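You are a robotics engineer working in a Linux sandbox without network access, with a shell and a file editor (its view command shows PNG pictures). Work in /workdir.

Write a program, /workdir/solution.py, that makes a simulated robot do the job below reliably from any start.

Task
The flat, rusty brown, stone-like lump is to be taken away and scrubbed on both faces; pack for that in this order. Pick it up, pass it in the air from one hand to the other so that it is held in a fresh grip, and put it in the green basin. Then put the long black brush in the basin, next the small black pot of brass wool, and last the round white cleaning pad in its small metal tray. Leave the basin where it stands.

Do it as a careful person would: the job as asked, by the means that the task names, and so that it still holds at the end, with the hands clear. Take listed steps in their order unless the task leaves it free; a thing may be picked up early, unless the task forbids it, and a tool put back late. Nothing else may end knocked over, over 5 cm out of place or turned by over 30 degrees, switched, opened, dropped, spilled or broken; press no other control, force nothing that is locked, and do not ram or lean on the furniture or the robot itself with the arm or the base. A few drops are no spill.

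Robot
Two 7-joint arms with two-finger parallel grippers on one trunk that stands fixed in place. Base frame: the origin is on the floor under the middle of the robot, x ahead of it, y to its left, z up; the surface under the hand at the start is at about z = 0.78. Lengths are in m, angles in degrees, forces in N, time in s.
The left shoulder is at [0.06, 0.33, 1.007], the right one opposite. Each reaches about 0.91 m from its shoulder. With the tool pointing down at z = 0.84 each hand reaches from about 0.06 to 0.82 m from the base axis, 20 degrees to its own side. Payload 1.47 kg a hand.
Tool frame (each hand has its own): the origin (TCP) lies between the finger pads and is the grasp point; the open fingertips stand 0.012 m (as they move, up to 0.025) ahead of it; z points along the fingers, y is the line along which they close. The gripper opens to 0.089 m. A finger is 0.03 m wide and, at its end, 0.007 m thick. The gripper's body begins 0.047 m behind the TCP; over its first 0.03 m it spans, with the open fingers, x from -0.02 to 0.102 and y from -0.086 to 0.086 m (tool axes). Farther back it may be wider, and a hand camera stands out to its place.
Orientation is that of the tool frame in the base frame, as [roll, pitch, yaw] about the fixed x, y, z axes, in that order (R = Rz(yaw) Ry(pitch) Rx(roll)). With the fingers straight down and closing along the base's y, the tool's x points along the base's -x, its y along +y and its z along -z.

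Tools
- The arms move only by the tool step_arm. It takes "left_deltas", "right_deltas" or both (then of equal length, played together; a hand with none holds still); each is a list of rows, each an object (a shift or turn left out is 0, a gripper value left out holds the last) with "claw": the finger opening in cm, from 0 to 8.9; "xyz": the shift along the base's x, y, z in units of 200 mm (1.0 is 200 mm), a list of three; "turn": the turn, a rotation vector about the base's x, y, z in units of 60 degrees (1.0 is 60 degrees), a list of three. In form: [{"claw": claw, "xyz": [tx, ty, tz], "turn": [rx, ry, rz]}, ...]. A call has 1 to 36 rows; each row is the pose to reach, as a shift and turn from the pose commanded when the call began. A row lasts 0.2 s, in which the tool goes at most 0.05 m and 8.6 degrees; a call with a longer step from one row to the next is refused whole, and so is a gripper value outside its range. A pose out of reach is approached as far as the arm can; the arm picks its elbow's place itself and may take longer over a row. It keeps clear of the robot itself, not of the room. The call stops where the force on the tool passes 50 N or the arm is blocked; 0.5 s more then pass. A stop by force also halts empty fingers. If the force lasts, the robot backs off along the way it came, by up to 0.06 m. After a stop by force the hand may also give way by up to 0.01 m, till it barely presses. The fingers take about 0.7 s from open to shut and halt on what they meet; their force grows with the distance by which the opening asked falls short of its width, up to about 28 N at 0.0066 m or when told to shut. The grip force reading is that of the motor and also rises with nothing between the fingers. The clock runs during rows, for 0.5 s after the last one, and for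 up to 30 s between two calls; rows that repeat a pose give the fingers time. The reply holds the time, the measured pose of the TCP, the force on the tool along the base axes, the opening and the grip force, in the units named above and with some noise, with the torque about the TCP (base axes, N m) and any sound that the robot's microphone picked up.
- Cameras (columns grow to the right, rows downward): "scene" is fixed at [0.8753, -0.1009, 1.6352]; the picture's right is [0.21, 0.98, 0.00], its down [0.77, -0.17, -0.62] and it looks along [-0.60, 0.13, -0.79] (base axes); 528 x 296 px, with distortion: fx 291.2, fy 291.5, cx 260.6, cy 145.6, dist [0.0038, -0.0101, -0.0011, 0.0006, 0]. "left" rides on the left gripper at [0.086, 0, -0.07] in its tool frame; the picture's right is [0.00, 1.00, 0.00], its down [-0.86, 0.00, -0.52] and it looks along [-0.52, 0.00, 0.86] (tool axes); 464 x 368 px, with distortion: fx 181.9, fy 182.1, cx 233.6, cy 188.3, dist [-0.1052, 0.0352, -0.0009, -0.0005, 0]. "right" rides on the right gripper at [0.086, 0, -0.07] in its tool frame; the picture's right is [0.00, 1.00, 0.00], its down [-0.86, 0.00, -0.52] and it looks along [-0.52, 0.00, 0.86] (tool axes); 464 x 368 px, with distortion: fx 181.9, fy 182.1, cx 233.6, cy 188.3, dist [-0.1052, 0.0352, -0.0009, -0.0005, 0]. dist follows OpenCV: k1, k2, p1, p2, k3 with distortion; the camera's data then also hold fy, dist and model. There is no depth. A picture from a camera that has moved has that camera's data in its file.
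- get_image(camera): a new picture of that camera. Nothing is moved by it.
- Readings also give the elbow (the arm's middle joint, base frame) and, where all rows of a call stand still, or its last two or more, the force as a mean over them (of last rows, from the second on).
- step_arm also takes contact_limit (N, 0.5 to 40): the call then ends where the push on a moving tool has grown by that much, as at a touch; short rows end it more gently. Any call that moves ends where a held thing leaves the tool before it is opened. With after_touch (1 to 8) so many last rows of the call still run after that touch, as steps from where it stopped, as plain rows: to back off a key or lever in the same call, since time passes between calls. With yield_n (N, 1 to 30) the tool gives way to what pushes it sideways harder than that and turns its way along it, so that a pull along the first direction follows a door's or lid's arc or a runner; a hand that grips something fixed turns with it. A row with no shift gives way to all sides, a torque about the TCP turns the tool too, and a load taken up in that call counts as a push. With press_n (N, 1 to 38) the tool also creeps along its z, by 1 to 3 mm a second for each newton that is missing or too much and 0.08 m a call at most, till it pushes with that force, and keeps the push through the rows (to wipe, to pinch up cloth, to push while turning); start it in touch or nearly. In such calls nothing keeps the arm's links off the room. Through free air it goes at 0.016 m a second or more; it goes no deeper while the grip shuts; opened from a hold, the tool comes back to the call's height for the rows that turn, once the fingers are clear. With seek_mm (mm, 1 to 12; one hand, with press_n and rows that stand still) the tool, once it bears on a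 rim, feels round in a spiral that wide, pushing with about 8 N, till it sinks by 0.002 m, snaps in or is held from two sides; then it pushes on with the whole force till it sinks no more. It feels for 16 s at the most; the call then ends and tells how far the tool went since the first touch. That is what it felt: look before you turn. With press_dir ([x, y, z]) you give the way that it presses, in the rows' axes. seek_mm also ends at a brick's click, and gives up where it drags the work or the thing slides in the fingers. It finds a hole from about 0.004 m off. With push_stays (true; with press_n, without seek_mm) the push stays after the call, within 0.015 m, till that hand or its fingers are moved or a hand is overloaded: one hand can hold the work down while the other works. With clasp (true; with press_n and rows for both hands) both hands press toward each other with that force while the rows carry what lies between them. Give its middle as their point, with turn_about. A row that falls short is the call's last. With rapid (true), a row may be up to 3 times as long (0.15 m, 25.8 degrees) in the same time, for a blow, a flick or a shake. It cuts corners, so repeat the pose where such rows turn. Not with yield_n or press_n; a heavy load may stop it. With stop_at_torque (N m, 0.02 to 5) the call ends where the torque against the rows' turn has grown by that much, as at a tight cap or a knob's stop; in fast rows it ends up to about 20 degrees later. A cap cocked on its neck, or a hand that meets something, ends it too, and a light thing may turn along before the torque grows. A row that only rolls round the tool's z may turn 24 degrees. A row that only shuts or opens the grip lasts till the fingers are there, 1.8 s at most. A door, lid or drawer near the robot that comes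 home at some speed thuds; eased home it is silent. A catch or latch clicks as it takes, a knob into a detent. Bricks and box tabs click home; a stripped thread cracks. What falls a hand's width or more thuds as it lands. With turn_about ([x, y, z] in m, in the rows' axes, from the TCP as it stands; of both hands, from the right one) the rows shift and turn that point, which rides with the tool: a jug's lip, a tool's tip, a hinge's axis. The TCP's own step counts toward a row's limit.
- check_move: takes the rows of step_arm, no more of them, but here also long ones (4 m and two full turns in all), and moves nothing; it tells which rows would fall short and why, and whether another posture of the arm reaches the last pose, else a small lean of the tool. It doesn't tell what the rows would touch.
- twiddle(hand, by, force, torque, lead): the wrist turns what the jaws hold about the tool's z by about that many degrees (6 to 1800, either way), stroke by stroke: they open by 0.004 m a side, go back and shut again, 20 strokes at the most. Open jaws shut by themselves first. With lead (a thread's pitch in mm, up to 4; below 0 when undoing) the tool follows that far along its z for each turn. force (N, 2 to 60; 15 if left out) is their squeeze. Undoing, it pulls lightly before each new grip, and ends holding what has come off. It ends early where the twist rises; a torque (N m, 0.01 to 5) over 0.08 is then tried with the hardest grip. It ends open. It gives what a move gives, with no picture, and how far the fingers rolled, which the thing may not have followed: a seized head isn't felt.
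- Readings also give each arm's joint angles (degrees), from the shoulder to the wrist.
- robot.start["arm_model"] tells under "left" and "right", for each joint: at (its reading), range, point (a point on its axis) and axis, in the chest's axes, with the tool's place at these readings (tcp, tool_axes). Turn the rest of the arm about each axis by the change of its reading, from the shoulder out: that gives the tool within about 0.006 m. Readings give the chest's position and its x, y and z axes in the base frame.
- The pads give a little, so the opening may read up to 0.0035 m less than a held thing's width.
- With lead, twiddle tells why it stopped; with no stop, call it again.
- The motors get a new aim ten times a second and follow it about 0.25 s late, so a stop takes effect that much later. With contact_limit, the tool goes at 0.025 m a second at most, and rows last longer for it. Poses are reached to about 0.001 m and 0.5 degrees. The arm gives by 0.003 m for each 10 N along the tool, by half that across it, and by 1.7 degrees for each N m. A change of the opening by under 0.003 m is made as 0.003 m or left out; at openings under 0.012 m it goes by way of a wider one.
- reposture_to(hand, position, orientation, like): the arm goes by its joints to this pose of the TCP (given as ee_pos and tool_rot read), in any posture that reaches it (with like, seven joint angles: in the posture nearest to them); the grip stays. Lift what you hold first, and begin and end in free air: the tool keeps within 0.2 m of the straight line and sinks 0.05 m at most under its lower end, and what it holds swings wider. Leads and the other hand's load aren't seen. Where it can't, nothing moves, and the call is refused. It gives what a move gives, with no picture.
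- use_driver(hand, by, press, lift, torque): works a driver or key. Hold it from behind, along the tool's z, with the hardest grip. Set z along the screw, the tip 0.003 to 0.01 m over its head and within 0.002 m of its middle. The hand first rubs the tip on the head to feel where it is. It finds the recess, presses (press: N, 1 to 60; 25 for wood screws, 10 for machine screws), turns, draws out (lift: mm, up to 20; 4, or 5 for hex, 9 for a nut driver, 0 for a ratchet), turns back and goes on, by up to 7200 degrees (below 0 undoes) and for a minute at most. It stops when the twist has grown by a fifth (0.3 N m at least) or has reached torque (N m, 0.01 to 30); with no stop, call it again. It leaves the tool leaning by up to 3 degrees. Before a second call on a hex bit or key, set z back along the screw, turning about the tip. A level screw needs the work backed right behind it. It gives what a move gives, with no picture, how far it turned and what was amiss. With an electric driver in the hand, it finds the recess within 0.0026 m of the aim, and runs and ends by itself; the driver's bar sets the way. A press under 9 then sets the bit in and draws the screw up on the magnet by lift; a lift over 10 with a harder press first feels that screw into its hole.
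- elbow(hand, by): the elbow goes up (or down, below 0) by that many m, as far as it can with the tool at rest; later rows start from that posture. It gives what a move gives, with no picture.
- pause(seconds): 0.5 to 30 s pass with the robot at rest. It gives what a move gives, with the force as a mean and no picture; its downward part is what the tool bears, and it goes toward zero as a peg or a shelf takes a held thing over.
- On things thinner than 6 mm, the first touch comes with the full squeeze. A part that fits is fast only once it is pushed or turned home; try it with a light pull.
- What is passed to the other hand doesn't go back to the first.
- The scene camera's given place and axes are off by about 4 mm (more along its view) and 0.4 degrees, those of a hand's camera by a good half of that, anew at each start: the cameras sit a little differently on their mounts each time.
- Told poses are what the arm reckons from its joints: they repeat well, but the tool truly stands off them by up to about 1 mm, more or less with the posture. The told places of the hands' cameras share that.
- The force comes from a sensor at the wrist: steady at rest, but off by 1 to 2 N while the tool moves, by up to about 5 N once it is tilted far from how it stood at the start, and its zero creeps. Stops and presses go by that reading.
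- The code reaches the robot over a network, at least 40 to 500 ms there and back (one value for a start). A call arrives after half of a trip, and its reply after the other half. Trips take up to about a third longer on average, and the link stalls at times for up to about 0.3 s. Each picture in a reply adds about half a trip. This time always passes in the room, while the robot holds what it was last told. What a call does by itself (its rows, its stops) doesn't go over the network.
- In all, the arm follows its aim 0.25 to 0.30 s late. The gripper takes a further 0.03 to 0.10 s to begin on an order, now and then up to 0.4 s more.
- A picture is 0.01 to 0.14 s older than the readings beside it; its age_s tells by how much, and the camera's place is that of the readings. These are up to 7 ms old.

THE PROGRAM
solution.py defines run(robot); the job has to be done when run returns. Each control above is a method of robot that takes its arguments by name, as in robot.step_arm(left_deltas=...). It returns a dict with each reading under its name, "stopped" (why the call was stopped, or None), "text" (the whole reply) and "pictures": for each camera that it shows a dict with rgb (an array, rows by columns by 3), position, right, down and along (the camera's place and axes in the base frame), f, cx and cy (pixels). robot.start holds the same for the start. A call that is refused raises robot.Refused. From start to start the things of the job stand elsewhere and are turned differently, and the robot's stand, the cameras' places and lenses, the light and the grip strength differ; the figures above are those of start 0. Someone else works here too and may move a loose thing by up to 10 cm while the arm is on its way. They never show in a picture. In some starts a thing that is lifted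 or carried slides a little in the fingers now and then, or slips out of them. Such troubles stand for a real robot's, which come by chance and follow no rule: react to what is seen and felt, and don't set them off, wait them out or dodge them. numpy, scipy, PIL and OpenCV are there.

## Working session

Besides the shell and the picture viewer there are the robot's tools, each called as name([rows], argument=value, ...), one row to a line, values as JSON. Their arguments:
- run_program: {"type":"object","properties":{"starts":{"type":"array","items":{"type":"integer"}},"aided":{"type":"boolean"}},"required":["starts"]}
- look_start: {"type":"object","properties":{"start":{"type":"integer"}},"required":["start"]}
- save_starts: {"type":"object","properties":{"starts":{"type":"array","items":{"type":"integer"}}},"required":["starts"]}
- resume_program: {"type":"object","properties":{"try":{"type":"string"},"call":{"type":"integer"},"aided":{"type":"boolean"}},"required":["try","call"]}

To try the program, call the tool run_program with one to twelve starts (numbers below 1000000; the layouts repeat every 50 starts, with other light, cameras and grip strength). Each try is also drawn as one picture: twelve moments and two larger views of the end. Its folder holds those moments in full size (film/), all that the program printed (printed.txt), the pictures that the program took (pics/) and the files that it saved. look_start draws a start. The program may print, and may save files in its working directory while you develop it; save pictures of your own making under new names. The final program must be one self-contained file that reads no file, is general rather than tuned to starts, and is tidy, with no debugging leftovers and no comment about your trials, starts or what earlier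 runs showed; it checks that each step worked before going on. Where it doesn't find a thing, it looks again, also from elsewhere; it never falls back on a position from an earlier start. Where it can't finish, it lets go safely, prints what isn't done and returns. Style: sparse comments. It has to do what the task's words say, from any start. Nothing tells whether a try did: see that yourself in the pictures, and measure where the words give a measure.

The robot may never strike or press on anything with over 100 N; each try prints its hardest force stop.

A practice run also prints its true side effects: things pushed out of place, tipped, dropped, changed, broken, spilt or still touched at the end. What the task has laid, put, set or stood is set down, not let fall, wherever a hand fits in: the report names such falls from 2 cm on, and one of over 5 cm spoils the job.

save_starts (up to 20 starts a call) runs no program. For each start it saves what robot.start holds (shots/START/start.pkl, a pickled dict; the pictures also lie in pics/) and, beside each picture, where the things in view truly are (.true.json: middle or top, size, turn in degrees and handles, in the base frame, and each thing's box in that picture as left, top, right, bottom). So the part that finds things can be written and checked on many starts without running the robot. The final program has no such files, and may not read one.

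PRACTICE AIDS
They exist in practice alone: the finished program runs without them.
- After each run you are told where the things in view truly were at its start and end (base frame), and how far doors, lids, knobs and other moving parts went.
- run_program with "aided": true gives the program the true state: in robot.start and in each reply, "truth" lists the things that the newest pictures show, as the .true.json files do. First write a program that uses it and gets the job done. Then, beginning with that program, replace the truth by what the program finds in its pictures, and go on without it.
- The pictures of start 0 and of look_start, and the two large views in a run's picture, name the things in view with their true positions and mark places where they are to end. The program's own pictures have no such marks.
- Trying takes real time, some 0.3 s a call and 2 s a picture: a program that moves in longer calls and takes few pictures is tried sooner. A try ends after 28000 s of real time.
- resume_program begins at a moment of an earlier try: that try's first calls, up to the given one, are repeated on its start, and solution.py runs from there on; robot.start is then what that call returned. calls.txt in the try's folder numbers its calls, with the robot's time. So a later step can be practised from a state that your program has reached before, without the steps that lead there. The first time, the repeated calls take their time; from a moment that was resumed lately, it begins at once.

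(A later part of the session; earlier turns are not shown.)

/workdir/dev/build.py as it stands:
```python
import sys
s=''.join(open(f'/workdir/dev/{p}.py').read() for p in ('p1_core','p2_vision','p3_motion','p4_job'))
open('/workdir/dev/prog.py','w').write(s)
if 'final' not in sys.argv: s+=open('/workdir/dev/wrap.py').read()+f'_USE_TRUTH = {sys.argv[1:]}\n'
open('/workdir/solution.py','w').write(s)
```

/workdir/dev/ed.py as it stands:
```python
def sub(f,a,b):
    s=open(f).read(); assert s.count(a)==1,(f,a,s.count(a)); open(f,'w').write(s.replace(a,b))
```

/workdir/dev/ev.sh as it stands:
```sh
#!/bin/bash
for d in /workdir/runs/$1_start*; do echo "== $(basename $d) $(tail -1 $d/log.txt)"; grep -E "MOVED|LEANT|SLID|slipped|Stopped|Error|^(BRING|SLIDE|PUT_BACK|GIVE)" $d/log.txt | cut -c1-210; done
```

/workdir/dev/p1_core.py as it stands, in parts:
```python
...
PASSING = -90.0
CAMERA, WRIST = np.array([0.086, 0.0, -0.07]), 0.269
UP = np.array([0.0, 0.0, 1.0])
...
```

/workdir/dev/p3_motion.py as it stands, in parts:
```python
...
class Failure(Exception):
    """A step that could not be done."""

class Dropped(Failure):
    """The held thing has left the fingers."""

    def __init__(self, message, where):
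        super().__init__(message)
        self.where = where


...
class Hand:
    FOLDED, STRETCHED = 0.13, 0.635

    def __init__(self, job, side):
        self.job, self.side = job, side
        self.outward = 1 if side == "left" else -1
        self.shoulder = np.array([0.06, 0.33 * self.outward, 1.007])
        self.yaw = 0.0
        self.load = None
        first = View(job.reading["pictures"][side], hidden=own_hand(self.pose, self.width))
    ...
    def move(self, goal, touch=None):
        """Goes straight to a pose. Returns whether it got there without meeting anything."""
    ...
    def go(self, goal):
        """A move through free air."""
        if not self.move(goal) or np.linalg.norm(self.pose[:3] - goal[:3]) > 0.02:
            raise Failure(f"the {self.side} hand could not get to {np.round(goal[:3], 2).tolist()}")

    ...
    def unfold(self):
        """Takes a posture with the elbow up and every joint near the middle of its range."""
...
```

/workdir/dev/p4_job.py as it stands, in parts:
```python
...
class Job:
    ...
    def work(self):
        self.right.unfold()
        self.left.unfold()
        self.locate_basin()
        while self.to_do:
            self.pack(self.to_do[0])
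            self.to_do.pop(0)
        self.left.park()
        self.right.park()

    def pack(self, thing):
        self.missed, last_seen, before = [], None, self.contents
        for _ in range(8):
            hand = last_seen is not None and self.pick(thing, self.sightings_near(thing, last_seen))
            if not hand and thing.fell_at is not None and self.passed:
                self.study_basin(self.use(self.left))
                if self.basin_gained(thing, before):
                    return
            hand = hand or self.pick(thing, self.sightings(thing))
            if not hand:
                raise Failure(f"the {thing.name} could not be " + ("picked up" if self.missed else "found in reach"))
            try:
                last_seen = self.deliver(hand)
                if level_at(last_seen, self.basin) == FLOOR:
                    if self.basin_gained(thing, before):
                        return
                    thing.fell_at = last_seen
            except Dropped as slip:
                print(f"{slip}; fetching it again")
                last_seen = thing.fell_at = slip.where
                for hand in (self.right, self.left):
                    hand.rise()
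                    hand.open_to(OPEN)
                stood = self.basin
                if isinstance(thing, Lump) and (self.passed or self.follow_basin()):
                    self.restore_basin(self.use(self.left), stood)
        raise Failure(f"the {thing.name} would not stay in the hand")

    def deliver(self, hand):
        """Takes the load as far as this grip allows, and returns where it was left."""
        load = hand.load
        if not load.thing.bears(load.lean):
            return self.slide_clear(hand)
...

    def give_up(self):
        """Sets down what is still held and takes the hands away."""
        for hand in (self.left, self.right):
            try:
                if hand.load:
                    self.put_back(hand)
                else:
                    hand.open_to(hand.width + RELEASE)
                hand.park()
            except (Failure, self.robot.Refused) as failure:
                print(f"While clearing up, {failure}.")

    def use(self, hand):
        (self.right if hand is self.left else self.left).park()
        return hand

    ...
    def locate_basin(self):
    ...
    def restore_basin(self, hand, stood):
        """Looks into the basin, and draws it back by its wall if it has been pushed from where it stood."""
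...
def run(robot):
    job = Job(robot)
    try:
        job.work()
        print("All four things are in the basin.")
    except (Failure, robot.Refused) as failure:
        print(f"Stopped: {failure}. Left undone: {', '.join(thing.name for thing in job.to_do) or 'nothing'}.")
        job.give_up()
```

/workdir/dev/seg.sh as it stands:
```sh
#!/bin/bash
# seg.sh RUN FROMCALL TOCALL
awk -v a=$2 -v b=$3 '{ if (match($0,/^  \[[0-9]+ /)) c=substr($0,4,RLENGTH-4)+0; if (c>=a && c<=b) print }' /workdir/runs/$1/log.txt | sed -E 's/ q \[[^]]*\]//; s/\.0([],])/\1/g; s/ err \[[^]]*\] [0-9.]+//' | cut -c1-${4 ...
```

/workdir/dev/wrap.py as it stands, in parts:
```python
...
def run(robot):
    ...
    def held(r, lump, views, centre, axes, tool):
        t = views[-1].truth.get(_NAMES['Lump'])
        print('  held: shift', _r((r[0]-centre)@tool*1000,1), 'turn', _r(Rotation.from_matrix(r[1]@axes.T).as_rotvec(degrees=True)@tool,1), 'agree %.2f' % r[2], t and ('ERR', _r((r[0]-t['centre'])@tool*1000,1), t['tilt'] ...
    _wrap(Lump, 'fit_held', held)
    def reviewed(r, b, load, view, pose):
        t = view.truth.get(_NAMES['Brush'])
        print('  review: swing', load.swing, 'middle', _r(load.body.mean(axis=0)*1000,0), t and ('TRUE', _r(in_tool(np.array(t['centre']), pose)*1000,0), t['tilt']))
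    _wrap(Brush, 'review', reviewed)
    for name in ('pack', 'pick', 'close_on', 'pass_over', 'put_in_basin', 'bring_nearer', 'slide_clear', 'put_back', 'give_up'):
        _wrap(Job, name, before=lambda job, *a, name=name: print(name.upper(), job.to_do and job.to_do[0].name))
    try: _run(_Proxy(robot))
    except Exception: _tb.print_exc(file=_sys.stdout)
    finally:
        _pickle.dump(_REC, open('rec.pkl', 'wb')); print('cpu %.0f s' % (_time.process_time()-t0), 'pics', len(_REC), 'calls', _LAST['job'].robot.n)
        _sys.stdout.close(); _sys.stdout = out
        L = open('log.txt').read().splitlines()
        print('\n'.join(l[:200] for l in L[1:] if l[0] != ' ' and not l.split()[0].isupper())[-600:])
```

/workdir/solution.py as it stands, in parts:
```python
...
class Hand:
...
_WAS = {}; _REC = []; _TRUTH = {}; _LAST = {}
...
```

run_program(starts=[619,644,632,604,639,635], aided=true)

```text
start 619: the program ran to its end; ended at 456 s after 182 calls; force stops 0; side effects: none; picture: runs/065_start619/film.png
truly, at the start (base frame, m): rusty scrap iron lump middle [0.287, -0.169, 0.792], turned -171.0 degrees; basin top [0.39, 0.18, 0.784], turned 90.0 degrees; flux brush middle [0.67, 0.035, 0.789], turned 94.0 degrees; brass wool tip cleaner middle [0.621, 0.189, 0.795], turned -106.0 degrees; alcohol pad middle [0.913, 0.188, 0.787], turned 13.0 degrees; basin middle [0.39, 0.18, 0.833], turned 90.0 degrees; soldering iron middle [0.623, 0.28, 0.825], turned -180.0 degrees; soldering station middle [0.594, 0.43, 0.83], turned 90.0 degrees; soldering iron stand middle [0.63, 0.28, 0.807], turned 90.0 degrees; insulating tape middle [0.55, -0.115, 0.789], turned 90.0 degrees
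truly, at the end (base frame, m): rusty scrap iron lump middle [0.391, 0.128, 0.796], turned 105.0 degrees; basin top [0.39, 0.18, 0.784], turned 90.0 degrees; flux brush middle [0.338, 0.185, 0.793], turned 86.0 degrees; brass wool tip cleaner middle [0.389, 0.229, 0.799], turned -89.0 degrees; alcohol pad middle [0.461, 0.193, 0.791], turned 139.0 degrees; cross screwdriver middle [0.28, -0.4, 0.795], turned 90.0 degrees; soldering station middle [0.594, 0.43, 0.83], turned 90.0 degrees; soldering station plug middle [0.57, 0.703, 0.88], turned 0.0 degrees; basin middle [0.39, 0.18, 0.833], turned 90.0 degrees; soldering station cord middle [0.564, 0.61, 0.794]; anode cap middle [0.595, -0.395, 0.787], turned 90.0 degrees; tube screw middle [0.621, -0.632, 0.837], turned 99.0 degrees; degaussing lead middle [0.649, -0.506, 0.8]
truly, parts that move: temperature dial turns from 0 (shut) to 270 (open) degrees: 0 at the start, 0 to 0 on the way, 0 at the end; soldering station switch turns from -12 (shut) to 12 (open) degrees: -12 at the start, -12 to -12 on the way, -12 at the end; lighter lever slides from 0 (shut) to 3 (open) mm: -0 at the start, -0 to -0 on the way, -0 at the end
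the rusty lump slipped from the left hand; fetching it again
the cleaning pad slipped from the left hand; fetching it again
All four things are in the basin.
cpu 19 s pics 39 calls 182

start 644: the program ran to its end; ended at 465 s after 167 calls; force stops 0; side effects: none; picture: runs/065_start644/film.png
truly, at the start (base frame, m): rusty scrap iron lump middle [0.425, -0.091, 0.792], turned 86.0 degrees; basin top [0.39, 0.13, 0.784], turned 90.0 degrees; flux brush middle [0.67, -0.015, 0.789], turned 94.0 degrees; brass wool tip cleaner middle [0.655, 0.139, 0.795], turned 23.0 degrees; alcohol pad middle [0.914, 0.135, 0.787], turned -3.0 degrees; basin middle [0.39, 0.13, 0.833], turned 90.0 degrees; soldering station middle [0.594, 0.38, 0.83], turned 90.0 degrees; lid middle [0.57, -0.07, 0.798], turned 90.0 degrees; soldering iron middle [0.623, 0.23, 0.825], turned -180.0 degrees; insulating tape middle [0.55, -0.165, 0.789], turned 90.0 degrees; rosin tin middle [0.57, -0.07, 0.79], turned 90.0 degrees; soldering iron stand middle [0.63, 0.23, 0.807], turned 90.0 degrees; soldering station switch middle [0.661, 0.344, 0.814], turned to -12.0 degrees (shut -12.0, open 12.0); solder reel middle [0.616, 0.028, 0.794], turned 70.0 degrees; tube neck board middle [0.585, -0.281, 0.789], turned 90.0 degrees; temperature dial middle [0.668, 0.398, 0.813], turned to 0.0 degrees (shut 0.0, open 270.0)
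truly, at the end (base frame, m): rusty scrap iron lump middle [0.391, 0.075, 0.796], turned 34.0 degrees; basin top [0.39, 0.13, 0.784], turned 90.0 degrees; flux brush middle [0.335, 0.13, 0.793], turned 89.0 degrees; brass wool tip cleaner middle [0.388, 0.18, 0.799], turned 27.0 degrees; alcohol pad middle [0.461, 0.143, 0.791], turned 127.0 degrees; cross screwdriver middle [0.28, -0.45, 0.795], turned 90.0 degrees; soldering station plug middle [0.57, 0.653, 0.88], turned 0.0 degrees; soldering station middle [0.594, 0.38, 0.83], turned 90.0 degrees; soldering station cord middle [0.564, 0.56, 0.794]; basin middle [0.39, 0.13, 0.833], turned 90.0 degrees; tube neck board middle [0.585, -0.281, 0.789], turned 90.0 degrees
truly, parts that move: soldering station switch turns from -12 (shut) to 12 (open) degrees: -12 at the start, -12 to -12 on the way, -12 at the end; temperature dial turns from 0 (shut) to 270 (open) degrees: 0 at the start, 0 to 0 on the way, 0 at the end; lighter lever slides from 0 (shut) to 3 (open) mm: -0 at the start, -0 to -0 on the way, -0 at the end
the rusty lump slipped from the right hand; fetching it again
the pot of brass wool slipped from the left hand; fetching it again
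All four things are in the basin.
cpu 15 s pics 35 calls 167

start 632: the program ran to its end; ended at 345 s after 137 calls; force stops 0; side effects: none; picture: runs/065_start632/film.png
truly, at the start (base frame, m): rusty scrap iron lump middle [0.348, -0.112, 0.792], turned -93.0 degrees; basin top [0.39, 0.18, 0.784], turned 90.0 degrees; flux brush middle [0.67, 0.035, 0.789], turned 94.0 degrees; brass wool tip cleaner middle [0.651, 0.182, 0.795], turned -44.0 degrees; alcohol pad middle [0.908, 0.274, 0.787], turned 90.0 degrees; basin middle [0.39, 0.18, 0.833], turned 90.0 degrees; lid middle [0.57, -0.02, 0.798], turned 90.0 degrees; insulating tape middle [0.55, -0.115, 0.789], turned 90.0 degrees; rosin tin middle [0.57, -0.02, 0.79], turned 90.0 degrees; solder reel middle [0.616, 0.078, 0.794], turned 70.0 degrees; tube neck board middle [0.585, -0.231, 0.789], turned 90.0 degrees; thick cable offcut middle [0.728, -0.092, 0.784]; capacitor discharger middle [0.727, 0.031, 0.787], turned 102.0 degrees; small circuit board middle [0.737, -0.162, 0.79], turned 111.0 degrees; screen wire middle [0.747, -0.26, 0.81]; soldering iron middle [0.623, 0.28, 0.825], turned -180.0 degrees
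truly, at the end (base frame, m): rusty scrap iron lump middle [0.399, 0.103, 0.796], turned -164.0 degrees; basin top [0.39, 0.176, 0.784], turned 90.0 degrees; flux brush middle [0.339, 0.18, 0.793], turned 85.0 degrees; brass wool tip cleaner middle [0.387, 0.222, 0.799], turned -19.0 degrees; alcohol pad middle [0.437, 0.172, 0.791], turned -97.0 degrees; cross screwdriver middle [0.28, -0.4, 0.795], turned 90.0 degrees; soldering station middle [0.594, 0.43, 0.83], turned 90.0 degrees; soldering station plug middle [0.57, 0.703, 0.88], turned 0.0 degrees; basin middle [0.39, 0.176, 0.833], turned 90.0 degrees; soldering station cord middle [0.564, 0.61, 0.794]; anode cap middle [0.595, -0.395, 0.787], turned 90.0 degrees
truly, parts that move: soldering station switch turns from -12 (shut) to 12 (open) degrees: -12 at the start, -12 to -12 on the way, -12 at the end; temperature dial turns from 0 (shut) to 270 (open) degrees: 0 at the start, 0 to 0 on the way, 0 at the end; bench power supply switch turns from -12 (shut) to 12 (open) degrees: -12 at the start, -12 to -12 on the way, -12 at the end
All four things are in the basin.
cpu 14 s pics 28 calls 137

start 604: the program ran to its end; ended at 374 s after 136 calls; force stops 0; side effects: none; picture: runs/065_start604/film.png
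truly, at the start (base frame, m): rusty scrap iron lump middle [0.366, -0.123, 0.792], turned -6.0 degrees; basin top [0.34, 0.13, 0.784], turned 90.0 degrees; flux brush middle [0.836, 0.127, 0.789], turned 64.0 degrees; brass wool tip cleaner middle [0.54, 0.13, 0.795], turned 90.0 degrees; alcohol pad middle [0.66, 0.107, 0.787], turned -145.0 degrees; basin middle [0.34, 0.13, 0.833], turned 90.0 degrees; lid middle [0.52, -0.07, 0.798], turned 90.0 degrees; insulating tape middle [0.5, -0.165, 0.789], turned 90.0 degrees; rosin tin middle [0.52, -0.07, 0.79], turned 90.0 degrees; tube neck board middle [0.535, -0.281, 0.789], turned 90.0 degrees
truly, at the end (base frame, m): rusty scrap iron lump middle [0.342, 0.081, 0.796], turned -140.0 degrees; basin top [0.34, 0.13, 0.784], turned 90.0 degrees; flux brush middle [0.288, 0.133, 0.793], turned 84.0 degrees; brass wool tip cleaner middle [0.339, 0.176, 0.799], turned 44.0 degrees; alcohol pad middle [0.409, 0.141, 0.791], turned 69.0 degrees; cross screwdriver middle [0.23, -0.45, 0.795], turned 90.0 degrees; soldering station plug middle [0.52, 0.653, 0.88], turned 0.0 degrees; soldering station middle [0.544, 0.38, 0.83], turned 90.0 degrees; soldering station cord middle [0.514, 0.56, 0.794]; anode cap middle [0.545, -0.445, 0.787], turned 90.0 degrees; temperature dial middle [0.619, 0.398, 0.813], turned to 0.0 degrees (shut 0.0, open 270.0); tube neck board middle [0.535, -0.281, 0.789], turned 90.0 degrees; soldering station switch middle [0.611, 0.344, 0.814], turned to -12.0 degrees (shut -12.0, open 12.0); basin middle [0.34, 0.13, 0.833], turned 90.0 degrees
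truly, parts that move: temperature dial turns from 0 (shut) to 270 (open) degrees: 0 at the start, 0 to 0 on the way, 0 at the end; soldering station switch turns from -12 (shut) to 12 (open) degrees: -12 at the start, -12 to -12 on the way, -12 at the end; lighter lever slides from 0 (shut) to 3 (open) mm: -0 at the start, -0 to -0 on the way, -0 at the end
All four things are in the basin.
cpu 15 s pics 28 calls 136

start 639: the program ran to its end; ended at 287 s after 128 calls; force stops 0; side effects: none; picture: runs/065_start639/film.png
truly, at the start (base frame, m): rusty scrap iron lump middle [0.289, -0.135, 0.792], turned -87.0 degrees; basin top [0.34, 0.13, 0.784], turned 90.0 degrees; flux brush middle [0.62, -0.015, 0.789], turned 94.0 degrees; brass wool tip cleaner middle [0.62, 0.128, 0.795], turned -74.0 degrees; alcohol pad middle [0.86, 0.178, 0.787], turned 147.0 degrees; basin middle [0.34, 0.13, 0.833], turned 90.0 degrees; lid middle [0.52, -0.07, 0.798], turned 90.0 degrees; insulating tape middle [0.5, -0.165, 0.789], turned 90.0 degrees; soldering station middle [0.544, 0.38, 0.83], turned 90.0 degrees; rosin tin middle [0.52, -0.07, 0.79], turned 90.0 degrees; soldering iron middle [0.573, 0.23, 0.825], turned -180.0 degrees
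truly, at the end (base frame, m): rusty scrap iron lump middle [0.344, 0.082, 0.796], turned -142.0 degrees; basin top [0.34, 0.13, 0.784], turned 90.0 degrees; flux brush middle [0.288, 0.136, 0.793], turned 84.0 degrees; brass wool tip cleaner middle [0.34, 0.181, 0.799], turned -58.0 degrees; alcohol pad middle [0.407, 0.144, 0.791], turned 162.0 degrees; cross screwdriver middle [0.23, -0.45, 0.795], turned 90.0 degrees; soldering station plug middle [0.52, 0.653, 0.88], turned 0.0 degrees; soldering station middle [0.544, 0.38, 0.83], turned 90.0 degrees; soldering station cord middle [0.514, 0.56, 0.794]; anode cap middle [0.545, -0.445, 0.787], turned 90.0 degrees; degaussing lead middle [0.599, -0.556, 0.8]; temperature dial middle [0.619, 0.398, 0.813], turned to 0.0 degrees (shut 0.0, open 270.0); tube screw middle [0.57, -0.682, 0.837], turned 99.0 degrees; tube neck board middle [0.535, -0.281, 0.789], turned 90.0 degrees; basin middle [0.34, 0.13, 0.833], turned 90.0 degrees
truly, parts that move: temperature dial turns from 0 (shut) to 270 (open) degrees: 0 at the start, 0 to 0 on the way, 0 at the end; soldering station switch turns from -12 (shut) to 12 (open) degrees: -12 at the start, -12 to -12 on the way, -12 at the end
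the rusty lump slipped from the right hand; fetching it again
All four things are in the basin.
cpu 15 s pics 28 calls 128

start 635: the program ran to its end; ended at 276 s after 112 calls; force stops 0; side effects: none; picture: runs/065_start635/film.png
truly, at the start (base frame, m): rusty scrap iron lump middle [0.307, -0.199, 0.792], turned 54.0 degrees; basin top [0.34, 0.18, 0.784], turned 90.0 degrees; flux brush middle [0.62, 0.035, 0.789], turned 94.0 degrees; brass wool tip cleaner middle [0.54, 0.18, 0.795], turned 90.0 degrees; alcohol pad middle [0.832, 0.242, 0.787], turned 78.0 degrees; basin middle [0.34, 0.18, 0.833], turned 90.0 degrees; soldering station middle [0.544, 0.43, 0.83], turned 90.0 degrees; soldering iron middle [0.573, 0.28, 0.825], turned -180.0 degrees; soldering iron stand middle [0.58, 0.28, 0.807], turned 90.0 degrees; lid middle [0.52, -0.02, 0.798], turned 90.0 degrees; insulating tape middle [0.5, -0.115, 0.789], turned 90.0 degrees; soldering station switch middle [0.611, 0.394, 0.814], turned to -12.0 degrees (shut -12.0, open 12.0); rosin tin middle [0.52, -0.02, 0.79], turned 90.0 degrees; temperature dial middle [0.619, 0.448, 0.813], turned to 0.0 degrees (shut 0.0, open 270.0); solder reel middle [0.566, 0.077, 0.794], turned 70.0 degrees; tube neck board middle [0.535, -0.231, 0.789], turned 90.0 degrees
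truly, at the end (base frame, m): rusty scrap iron lump middle [0.341, 0.131, 0.796], turned -139.0 degrees; basin top [0.34, 0.18, 0.784], turned 90.0 degrees; flux brush middle [0.287, 0.187, 0.793], turned 81.0 degrees; brass wool tip cleaner middle [0.338, 0.227, 0.799], turned 41.0 degrees; alcohol pad middle [0.402, 0.191, 0.791], turned 89.0 degrees; cross screwdriver middle [0.23, -0.4, 0.795], turned 90.0 degrees; soldering station middle [0.544, 0.43, 0.83], turned 90.0 degrees; soldering station plug middle [0.52, 0.703, 0.88], turned 0.0 degrees; soldering station cord middle [0.514, 0.61, 0.794]; anode cap middle [0.545, -0.395, 0.787], turned 90.0 degrees; basin middle [0.34, 0.18, 0.833], turned 90.0 degrees; temperature dial middle [0.619, 0.448, 0.813], turned to 0.0 degrees (shut 0.0, open 270.0); soldering station switch middle [0.611, 0.394, 0.814], turned to -12.0 degrees (shut -12.0, open 12.0); soldering iron middle [0.573, 0.28, 0.825], turned -180.0 degrees; tube neck board middle [0.535, -0.231, 0.789], turned 90.0 degrees
truly, parts that move: soldering station switch turns from -12 (shut) to 12 (open) degrees: -12 at the start, -12 to -12 on the way, -12 at the end; temperature dial turns from 0 (shut) to 270 (open) degrees: 0 at the start, 0 to 0 on the way, 0 at the end; lighter lever slides from 0 (shut) to 3 (open) mm: -0 at the start, -0 to -0 on the way, -0 at the end
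All four things are in the basin.
cpu 11 s pics 24 calls 112
```

```bash
cd /workdir/dev; ./ev.sh 065 | grep -v battery
```

```text
== 065_start604 cpu 15 s pics 28 calls 136
BRING_NEARER black brush
  MOVED call 63 neck board wire [0.698, -0.367, 0.834] -> [0.698, -0.356, 0.832] d 0.011 yaw None -> None tilt None
== 065_start619 cpu 19 s pics 39 calls 182
  MOVED call 11 rusty scrap iron lump [0.287, -0.169, 0.792] -> [0.358, -0.111, 0.792] d 0.092 yaw -171.0 -> -169.0 tilt 0
  SLID call 43 t 98-100 left rusty lump [2.0, -0.0, 15.0] -> [41.0, -76.0, 218.0] tilt 11 -> 180 z 0.792 w 0.0 stopped in row 9 (left hand): the held thing left the tool; the commanded pose is now the 
the rusty lump slipped from the left hand; fetching it again
  SLID call 83 t 195-198 left black brush [35.0, -0.0, 16.0] -> [35.0, 1.0, 20.0] tilt 1 -> 2 z 0.975 w 0.012 
BRING_NEARER cleaning pad
  MOVED call 134 neck board wire [0.748, -0.313, 0.834] -> [0.749, -0.306, 0.832] d 0.007 yaw None -> None tilt None
  SLID call 154 t 376-379 left cleaning pad [-3.0, 0.0, 17.0] -> [31.0, -5.0, 148.0] tilt 0 -> 0 z 0.787 w 0.004 stopped in row 10 (left hand): the held thing left the tool; the commanded pose is now the
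the cleaning pad slipped from the left hand; fetching it again
== 065_start632 cpu 14 s pics 28 calls 137
  SLID call 34 t 77-81 left rusty lump [-2.0, -0.0, 11.0] -> [-3.0, -0.0, 17.0] tilt 12 -> 41 z 0.954 w 0.0236 
BRING_NEARER cleaning pad
  MOVED call 127 neck board wire [0.749, -0.306, 0.832] -> [0.748, -0.313, 0.834] d 0.007 yaw None -> None tilt None
== 065_start635 cpu 11 s pics 24 calls 112
== 065_start639 cpu 15 s pics 28 calls 128
the rusty lump slipped from the right hand; fetching it again
  SLID call 74 t 161-164 left black brush [36.0, 0.0, 16.0] -> [36.0, 0.0, 20.0] tilt 0 -> 3 z 0.975 w 0.0121 
  SLID call 75 t 164-170 left black brush [36.0, 0.0, 20.0] -> [36.0, -1.0, 25.0] tilt 3 -> 8 z 0.97 w 0.0121 
== 065_start644 cpu 15 s pics 35 calls 167
  SLID call 20 t 50-53 right rusty lump [1.0, 0.0, 7.0] -> [3.0, -10.0, 169.0] tilt 0 -> 0 z 0.792 w 0.0 stopped in row 7 (right hand): the held thing left the tool; the commanded pose is now the
the rusty lump slipped from the right hand; fetching it again
  SLID call 76 t 201-206 left black brush [36.0, 0.0, 18.0] -> [36.0, -0.0, 21.0] tilt 1 -> 4 z 0.974 w 0.012 
  SLID call 98 t 260-262 left pot of brass wool [-3.0, -0.0, 18.0] -> [-1.0, -7.0, 129.0] tilt 0 -> 0 z 0.795 w 0.0 stopped in row 7 (left hand): the held thing left the tool; the commanded pose is now the 
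the pot of brass wool slipped from the left hand; fetching it again
BRING_NEARER cleaning pad
```

```bash
cd /workdir/dev; ./seg.sh 061_start1066 14 92 170 | grep -v "^  pic\|^  find\|^CLOSE\|^PICK" | grep -A6 "squeeze right" | grep -v "^--" | cut -c1-170; grep "held:" ../runs/061_start1066/log.txt
```

```text
  squeeze right 0.0821 28.0 [-0.5, -3.6, 0.5]
  [26 62s] r [0.286, -0.096, 0.801] [-0, -0, 0] T w 0.0821 F [0.4, -0.2, -6] IN [-11, 2, 7] tilt 0 yaw -118 
  [27 65s] r [0.286, -0.096, 0.965] [-0, -0, 0]  w 0.0821 F [0.1, -0.1, -9] IN [-10, 2, 8] tilt 0 yaw -118 
PASS_OVER rusty lump
  SLID call 28 t 65-69 right rusty lump [-10, 2, 8] -> [-4, -6, 167] tilt 0 -> 0 z 0.792 w 0.0 stopped in row 16 (right hand): the held thing left the tool; the commanded
the rusty lump slipped from the right hand; fetching it again
  follow False
  squeeze right 0.0806 28.0 [2, -2.2, 4.6]
the rusty lump slipped from the right hand; fetching it again
  [44 102s] r [0.307, -0.089, 0.935] [0, -0, 53]  w 0.0 F [0.2, -0.2, -0.1]  
  follow False
  [47 106s] r [0.269, -0.127, 1.023] [16, 15, 44]  w 0.0889 F [0.1, 0, -0.1]  
  grip ('right', [0.306, -0.092, 0.799], [0, 0, 53], False)
  [49 110s] r [0.306, -0.092, 0.935] [0, 0, 53]  w 0.0889 F [0.1, -0.1, 0]  
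  squeeze right 0.0806 27.8 [2.6, -2.3, 1.9]
  [59 130s] r [0.303, -0.089, 0.965] [0, -0, 54]  w 0.0806 F [0, -0.3, -9.1] IN [3, 2, 8] tilt 0 yaw 132 
PASS_OVER rusty lump
  SLID call 60 t 130-133 right rusty lump [3, 2, 8] -> [-1, 4, 169] tilt 0 -> 0 z 0.792 w 0.0 stopped in row 9 (right hand): the held thing left the tool; the commanded p
  squeeze right 0.0 20.3 [-0.1, -0.1, 0]
the rusty lump slipped from the right hand; fetching it again
  follow False
  [65 140s] r [0.267, -0.136, 1.023] [16, 15, 43]  w 0.0889 F [0, -0.1, -0.2]  
  grip ('right', [0.304, -0.096, 0.799], [0, 0, 31], False)
  [67 143s] r [0.304, -0.096, 0.935] [0, 0, 31]  w 0.0889 F [0, -0.3, -0.1]  
  grip ('right', [0.304, -0.096, 0.799], [0, 0, 32], False)
  squeeze right 0.0806 27.9 [1.2, -2.4, 2.4]
  [77 164s] r [0.303, -0.093, 0.965] [0, -0, 31]  w 0.0806 F [-0.1, -0.3, -9] IN [3, 1, 8] tilt 0 yaw 132 
PASS_OVER rusty lump
  [78 171s] r [0.322, -0.14, 0.95] [-0, 15, -90]  w 0.0806 F [0, 0, -9] IN [4, 0, 9] tilt 15 yaw 131 
  [80 176s] l [0.319, 0.029, 1.027] [0, 0, 0]  w 0.0461 F [0.3, 0.1, 0.1]  
  [81 180s] l [0.319, 0.029, 0.987] [0, -75, 0]  w 0.0461 F [-0.4, -0.6, -0.4]  
  [82 182s] l [0.32, -0.053, 0.965] [0, -75, 0]  w 0.0461 F [-0.7, -0.5, -0.3] IN [2, -1, 91] tilt 15 yaw 40 
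  held: shift [0.6, -1.2, 1.0] turn [-0.9, 1.6, -1.1] agree 0.96 ('ERR', [0.7, 0.5, -0.6], 15, 13)
```

```bash
cd /workdir/dev; ./seg.sh 061_start1066 29 44 150 | grep -v "^  pic" ; grep -c . ../runs/061_start1066/log.txt; cd ..; for f in runs/0[3-6]*_start*/printed.txt; do n=$(grep -c "lump slipped from the right" $f); [ $n -ge 2 ] && echo -n "$(basename $(dirname $f)):$n "; done; echo; ls runs/0[3-6]*_start*/printed.txt | wc -l; grep -l "lump slipped from the right" runs/0[3-6]*_start*/printed.txt | wc -l
```

```text
  [31 76s] r [0.27, -0.16, 1.023] [17, 14, 39]  w 0.0889 F [0.2, 0.1, -0.2]  
  find rusty lump pic 9 score 0.93 [0.314, -0.091] ang 183 roll 0 ERR [-0.1, -2] yaw -1.5 tilt 0
  grip ('right', [0.311, -0.092, 0.799], [0, 0, 52], False)
  [33 80s] r [0.311, -0.092, 0.935] [0, 0, 52]  w 0.0889 F [0, -0.2, 0.1]  
  find rusty lump pic 10 score 0.96 [0.314, -0.091] ang 183 roll 0 ERR [0.1, -1.6] yaw -0.8 tilt 0
  grip ('right', [0.311, -0.092, 0.799], [0, 0, 52], False)
CLOSE_ON rusty lump
  [35 82s] r [0.311, -0.092, 0.935] [0, 0, 52]  w 0.0889 F [0.1, 0, 0]  
  [36 88s] r [0.311, -0.092, 0.839] [0, 0, 52] T w 0.0889 F [0, -0.1, 0.1] IN [4, 0, 47] tilt 0 yaw 132 
  find rusty lump pic 11 score 0.97 [0.314, -0.09] ang 184 roll 0 ERR [0, -1.1] yaw -0.3 tilt 0
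  [38 90s] r [0.311, -0.091, 0.829] [0, 0, 53]  w 0.0889 F [0, -0.1, 0.2] IN [4, 1, 37] tilt 0 yaw 131 
  [39 94s] r [0.311, -0.091, 0.799] [0, 0, 53] T w 0.0889 F [0.1, 0, 0.1] IN [4, 1, 7] tilt 0 yaw 131 
  [40 95s] r [0.308, -0.089, 0.799] [0, 0, 53]  w 0.0889 F [0, -0.2, 0.1] IN [3, 5, 7] tilt 0 yaw 131 
  squeeze right 0.0806 28.0 [2, -2.2, 4.6]
the rusty lump slipped from the right hand; fetching it again
  [44 102s] r [0.307, -0.089, 0.935] [0, -0, 53]  w 0.0 F [0.2, -0.2, -0.1]  
  follow False
PICK rusty lump
241
030_start331:2 032_start366:2 032_start367:2 033_start383:2 039_start424:2 040_start1001:2 041_start1009:2 051_start519:2 051_start546:3 057_start556:2 059_start1049:2 060_start1066:4 061_start1066:3 
227
33
```

```bash
cd /workdir/dev; python - <<'E'
from ed import sub
sub('p1_core.py','-0.07]), 0.269','-0.07]), 0.247')
sub('p3_motion.py','FOLDED, STRETCHED = 0.13, 0.635','FOLDED, STRETCHED = 0.13, 0.641  # short of straight, where the elbow would sag toward the basin')
sub('p3_motion.py','''class Dropped(Failure):''','''class Stuck(Failure):
    """The arm did not get through a move."""


class Dropped(Failure):''')
sub('p3_motion.py','raise Failure(f"the {self.side} hand could not get to','raise Stuck(f"the {self.side} hand could not get to')
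sub('p4_job.py','''        for _ in range(8):
            hand = last_seen''','''        for _ in range(12):
            hand = last_seen''')
sub('p4_job.py','''                    self.restore_basin(self.use(self.left), stood)
''','''                    self.restore_basin(self.use(self.left), stood)
            except Stuck as trouble:
                print(f"{trouble}; starting afresh on the {thing.name}")
                self.clear_up()
                self.unfold_arms()
                last_seen = thing.fell_at = self.basin
''')
sub('p4_job.py','''        self.right.unfold()
        self.left.unfold()
        self.locate_basin()
''','''        self.unfold_arms()
        self.locate_basin()
''')
sub('p4_job.py','''    def give_up(self):''','''    def unfold_arms(self):
        self.right.unfold()
        self.left.unfold()

    def clear_up(self):''')
sub('p4_job.py','job.give_up()','job.clear_up()')
sub('wrap.py',"'give_up'","'clear_up'")
sub('ev.sh',"|GIVE)","|CLEAR)")
E
sed -n '/def pack/,/def deliver/p' p4_job.py
```

```text
    def pack(self, thing):
        self.missed, last_seen, before = [], None, self.contents
        for _ in range(12):
            hand = last_seen is not None and self.pick(thing, self.sightings_near(thing, last_seen))
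            if not hand and thing.fell_at is not None and self.passed:
                self.study_basin(self.use(self.left))
                if self.basin_gained(thing, before):
                    return
            hand = hand or self.pick(thing, self.sightings(thing))
            if not hand:
                raise Failure(f"the {thing.name} could not be " + ("picked up" if self.missed else "found in reach"))
            try:
                last_seen = self.deliver(hand)
                if level_at(last_seen, self.basin) == FLOOR:
                    if self.basin_gained(thing, before):
                        return
                    thing.fell_at = last_seen
            except Dropped as slip:
                print(f"{slip}; fetching it again")
                last_seen = thing.fell_at = slip.where
                for hand in (self.right, self.left):
                    hand.rise()
                    hand.open_to(OPEN)
                stood = self.basin
                if isinstance(thing, Lump) and (self.passed or self.follow_basin()):
                    self.restore_basin(self.use(self.left), stood)
            except Stuck as trouble:
                print(f"{trouble}; starting afresh on the {thing.name}")
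                self.clear_up()
                self.unfold_arms()
                last_seen = thing.fell_at = self.basin
        raise Failure(f"the {thing.name} would not stay in the hand")

    def deliver(self, hand):
```

```bash
cd /workdir/dev; python - <<'E'
from ed import sub
sub('p4_job.py','''                last_seen = thing.fell_at = self.basin
''','''                last_seen, thing.fell_at = None, self.basin
''')
E
cat > forced_stuck.py <<'E'

_go = Hand.go
def _forced(self, goal):
    job = self.job
    _go(self, goal)
    if not job.to_do or not any(f.name == 'deliver' for f in _tb.extract_stack()): return
    name = job.to_do[0].name
    k = int(round(abs(job.robot.start['left_ee_pos'][0]) * 1e4 + abs(job.robot.start['right_ee_pos'][1]) * 1e4)) + len(name)
    _WAS['n', name] = _WAS.get(('n', name), 0) + 1
    if _WAS['n', name] == 1 + k % (15 if 'lump' in name else 5):
        print('forced stuck', name, _WAS['n', name], [f.name for f in _tb.extract_stack() if f.name != 'g'][-5:-1])
        raise Stuck('forced')
Hand.go = _forced
E
python build.py; cat forced_stuck.py >> ../solution.py
```

```text
(no output)
```

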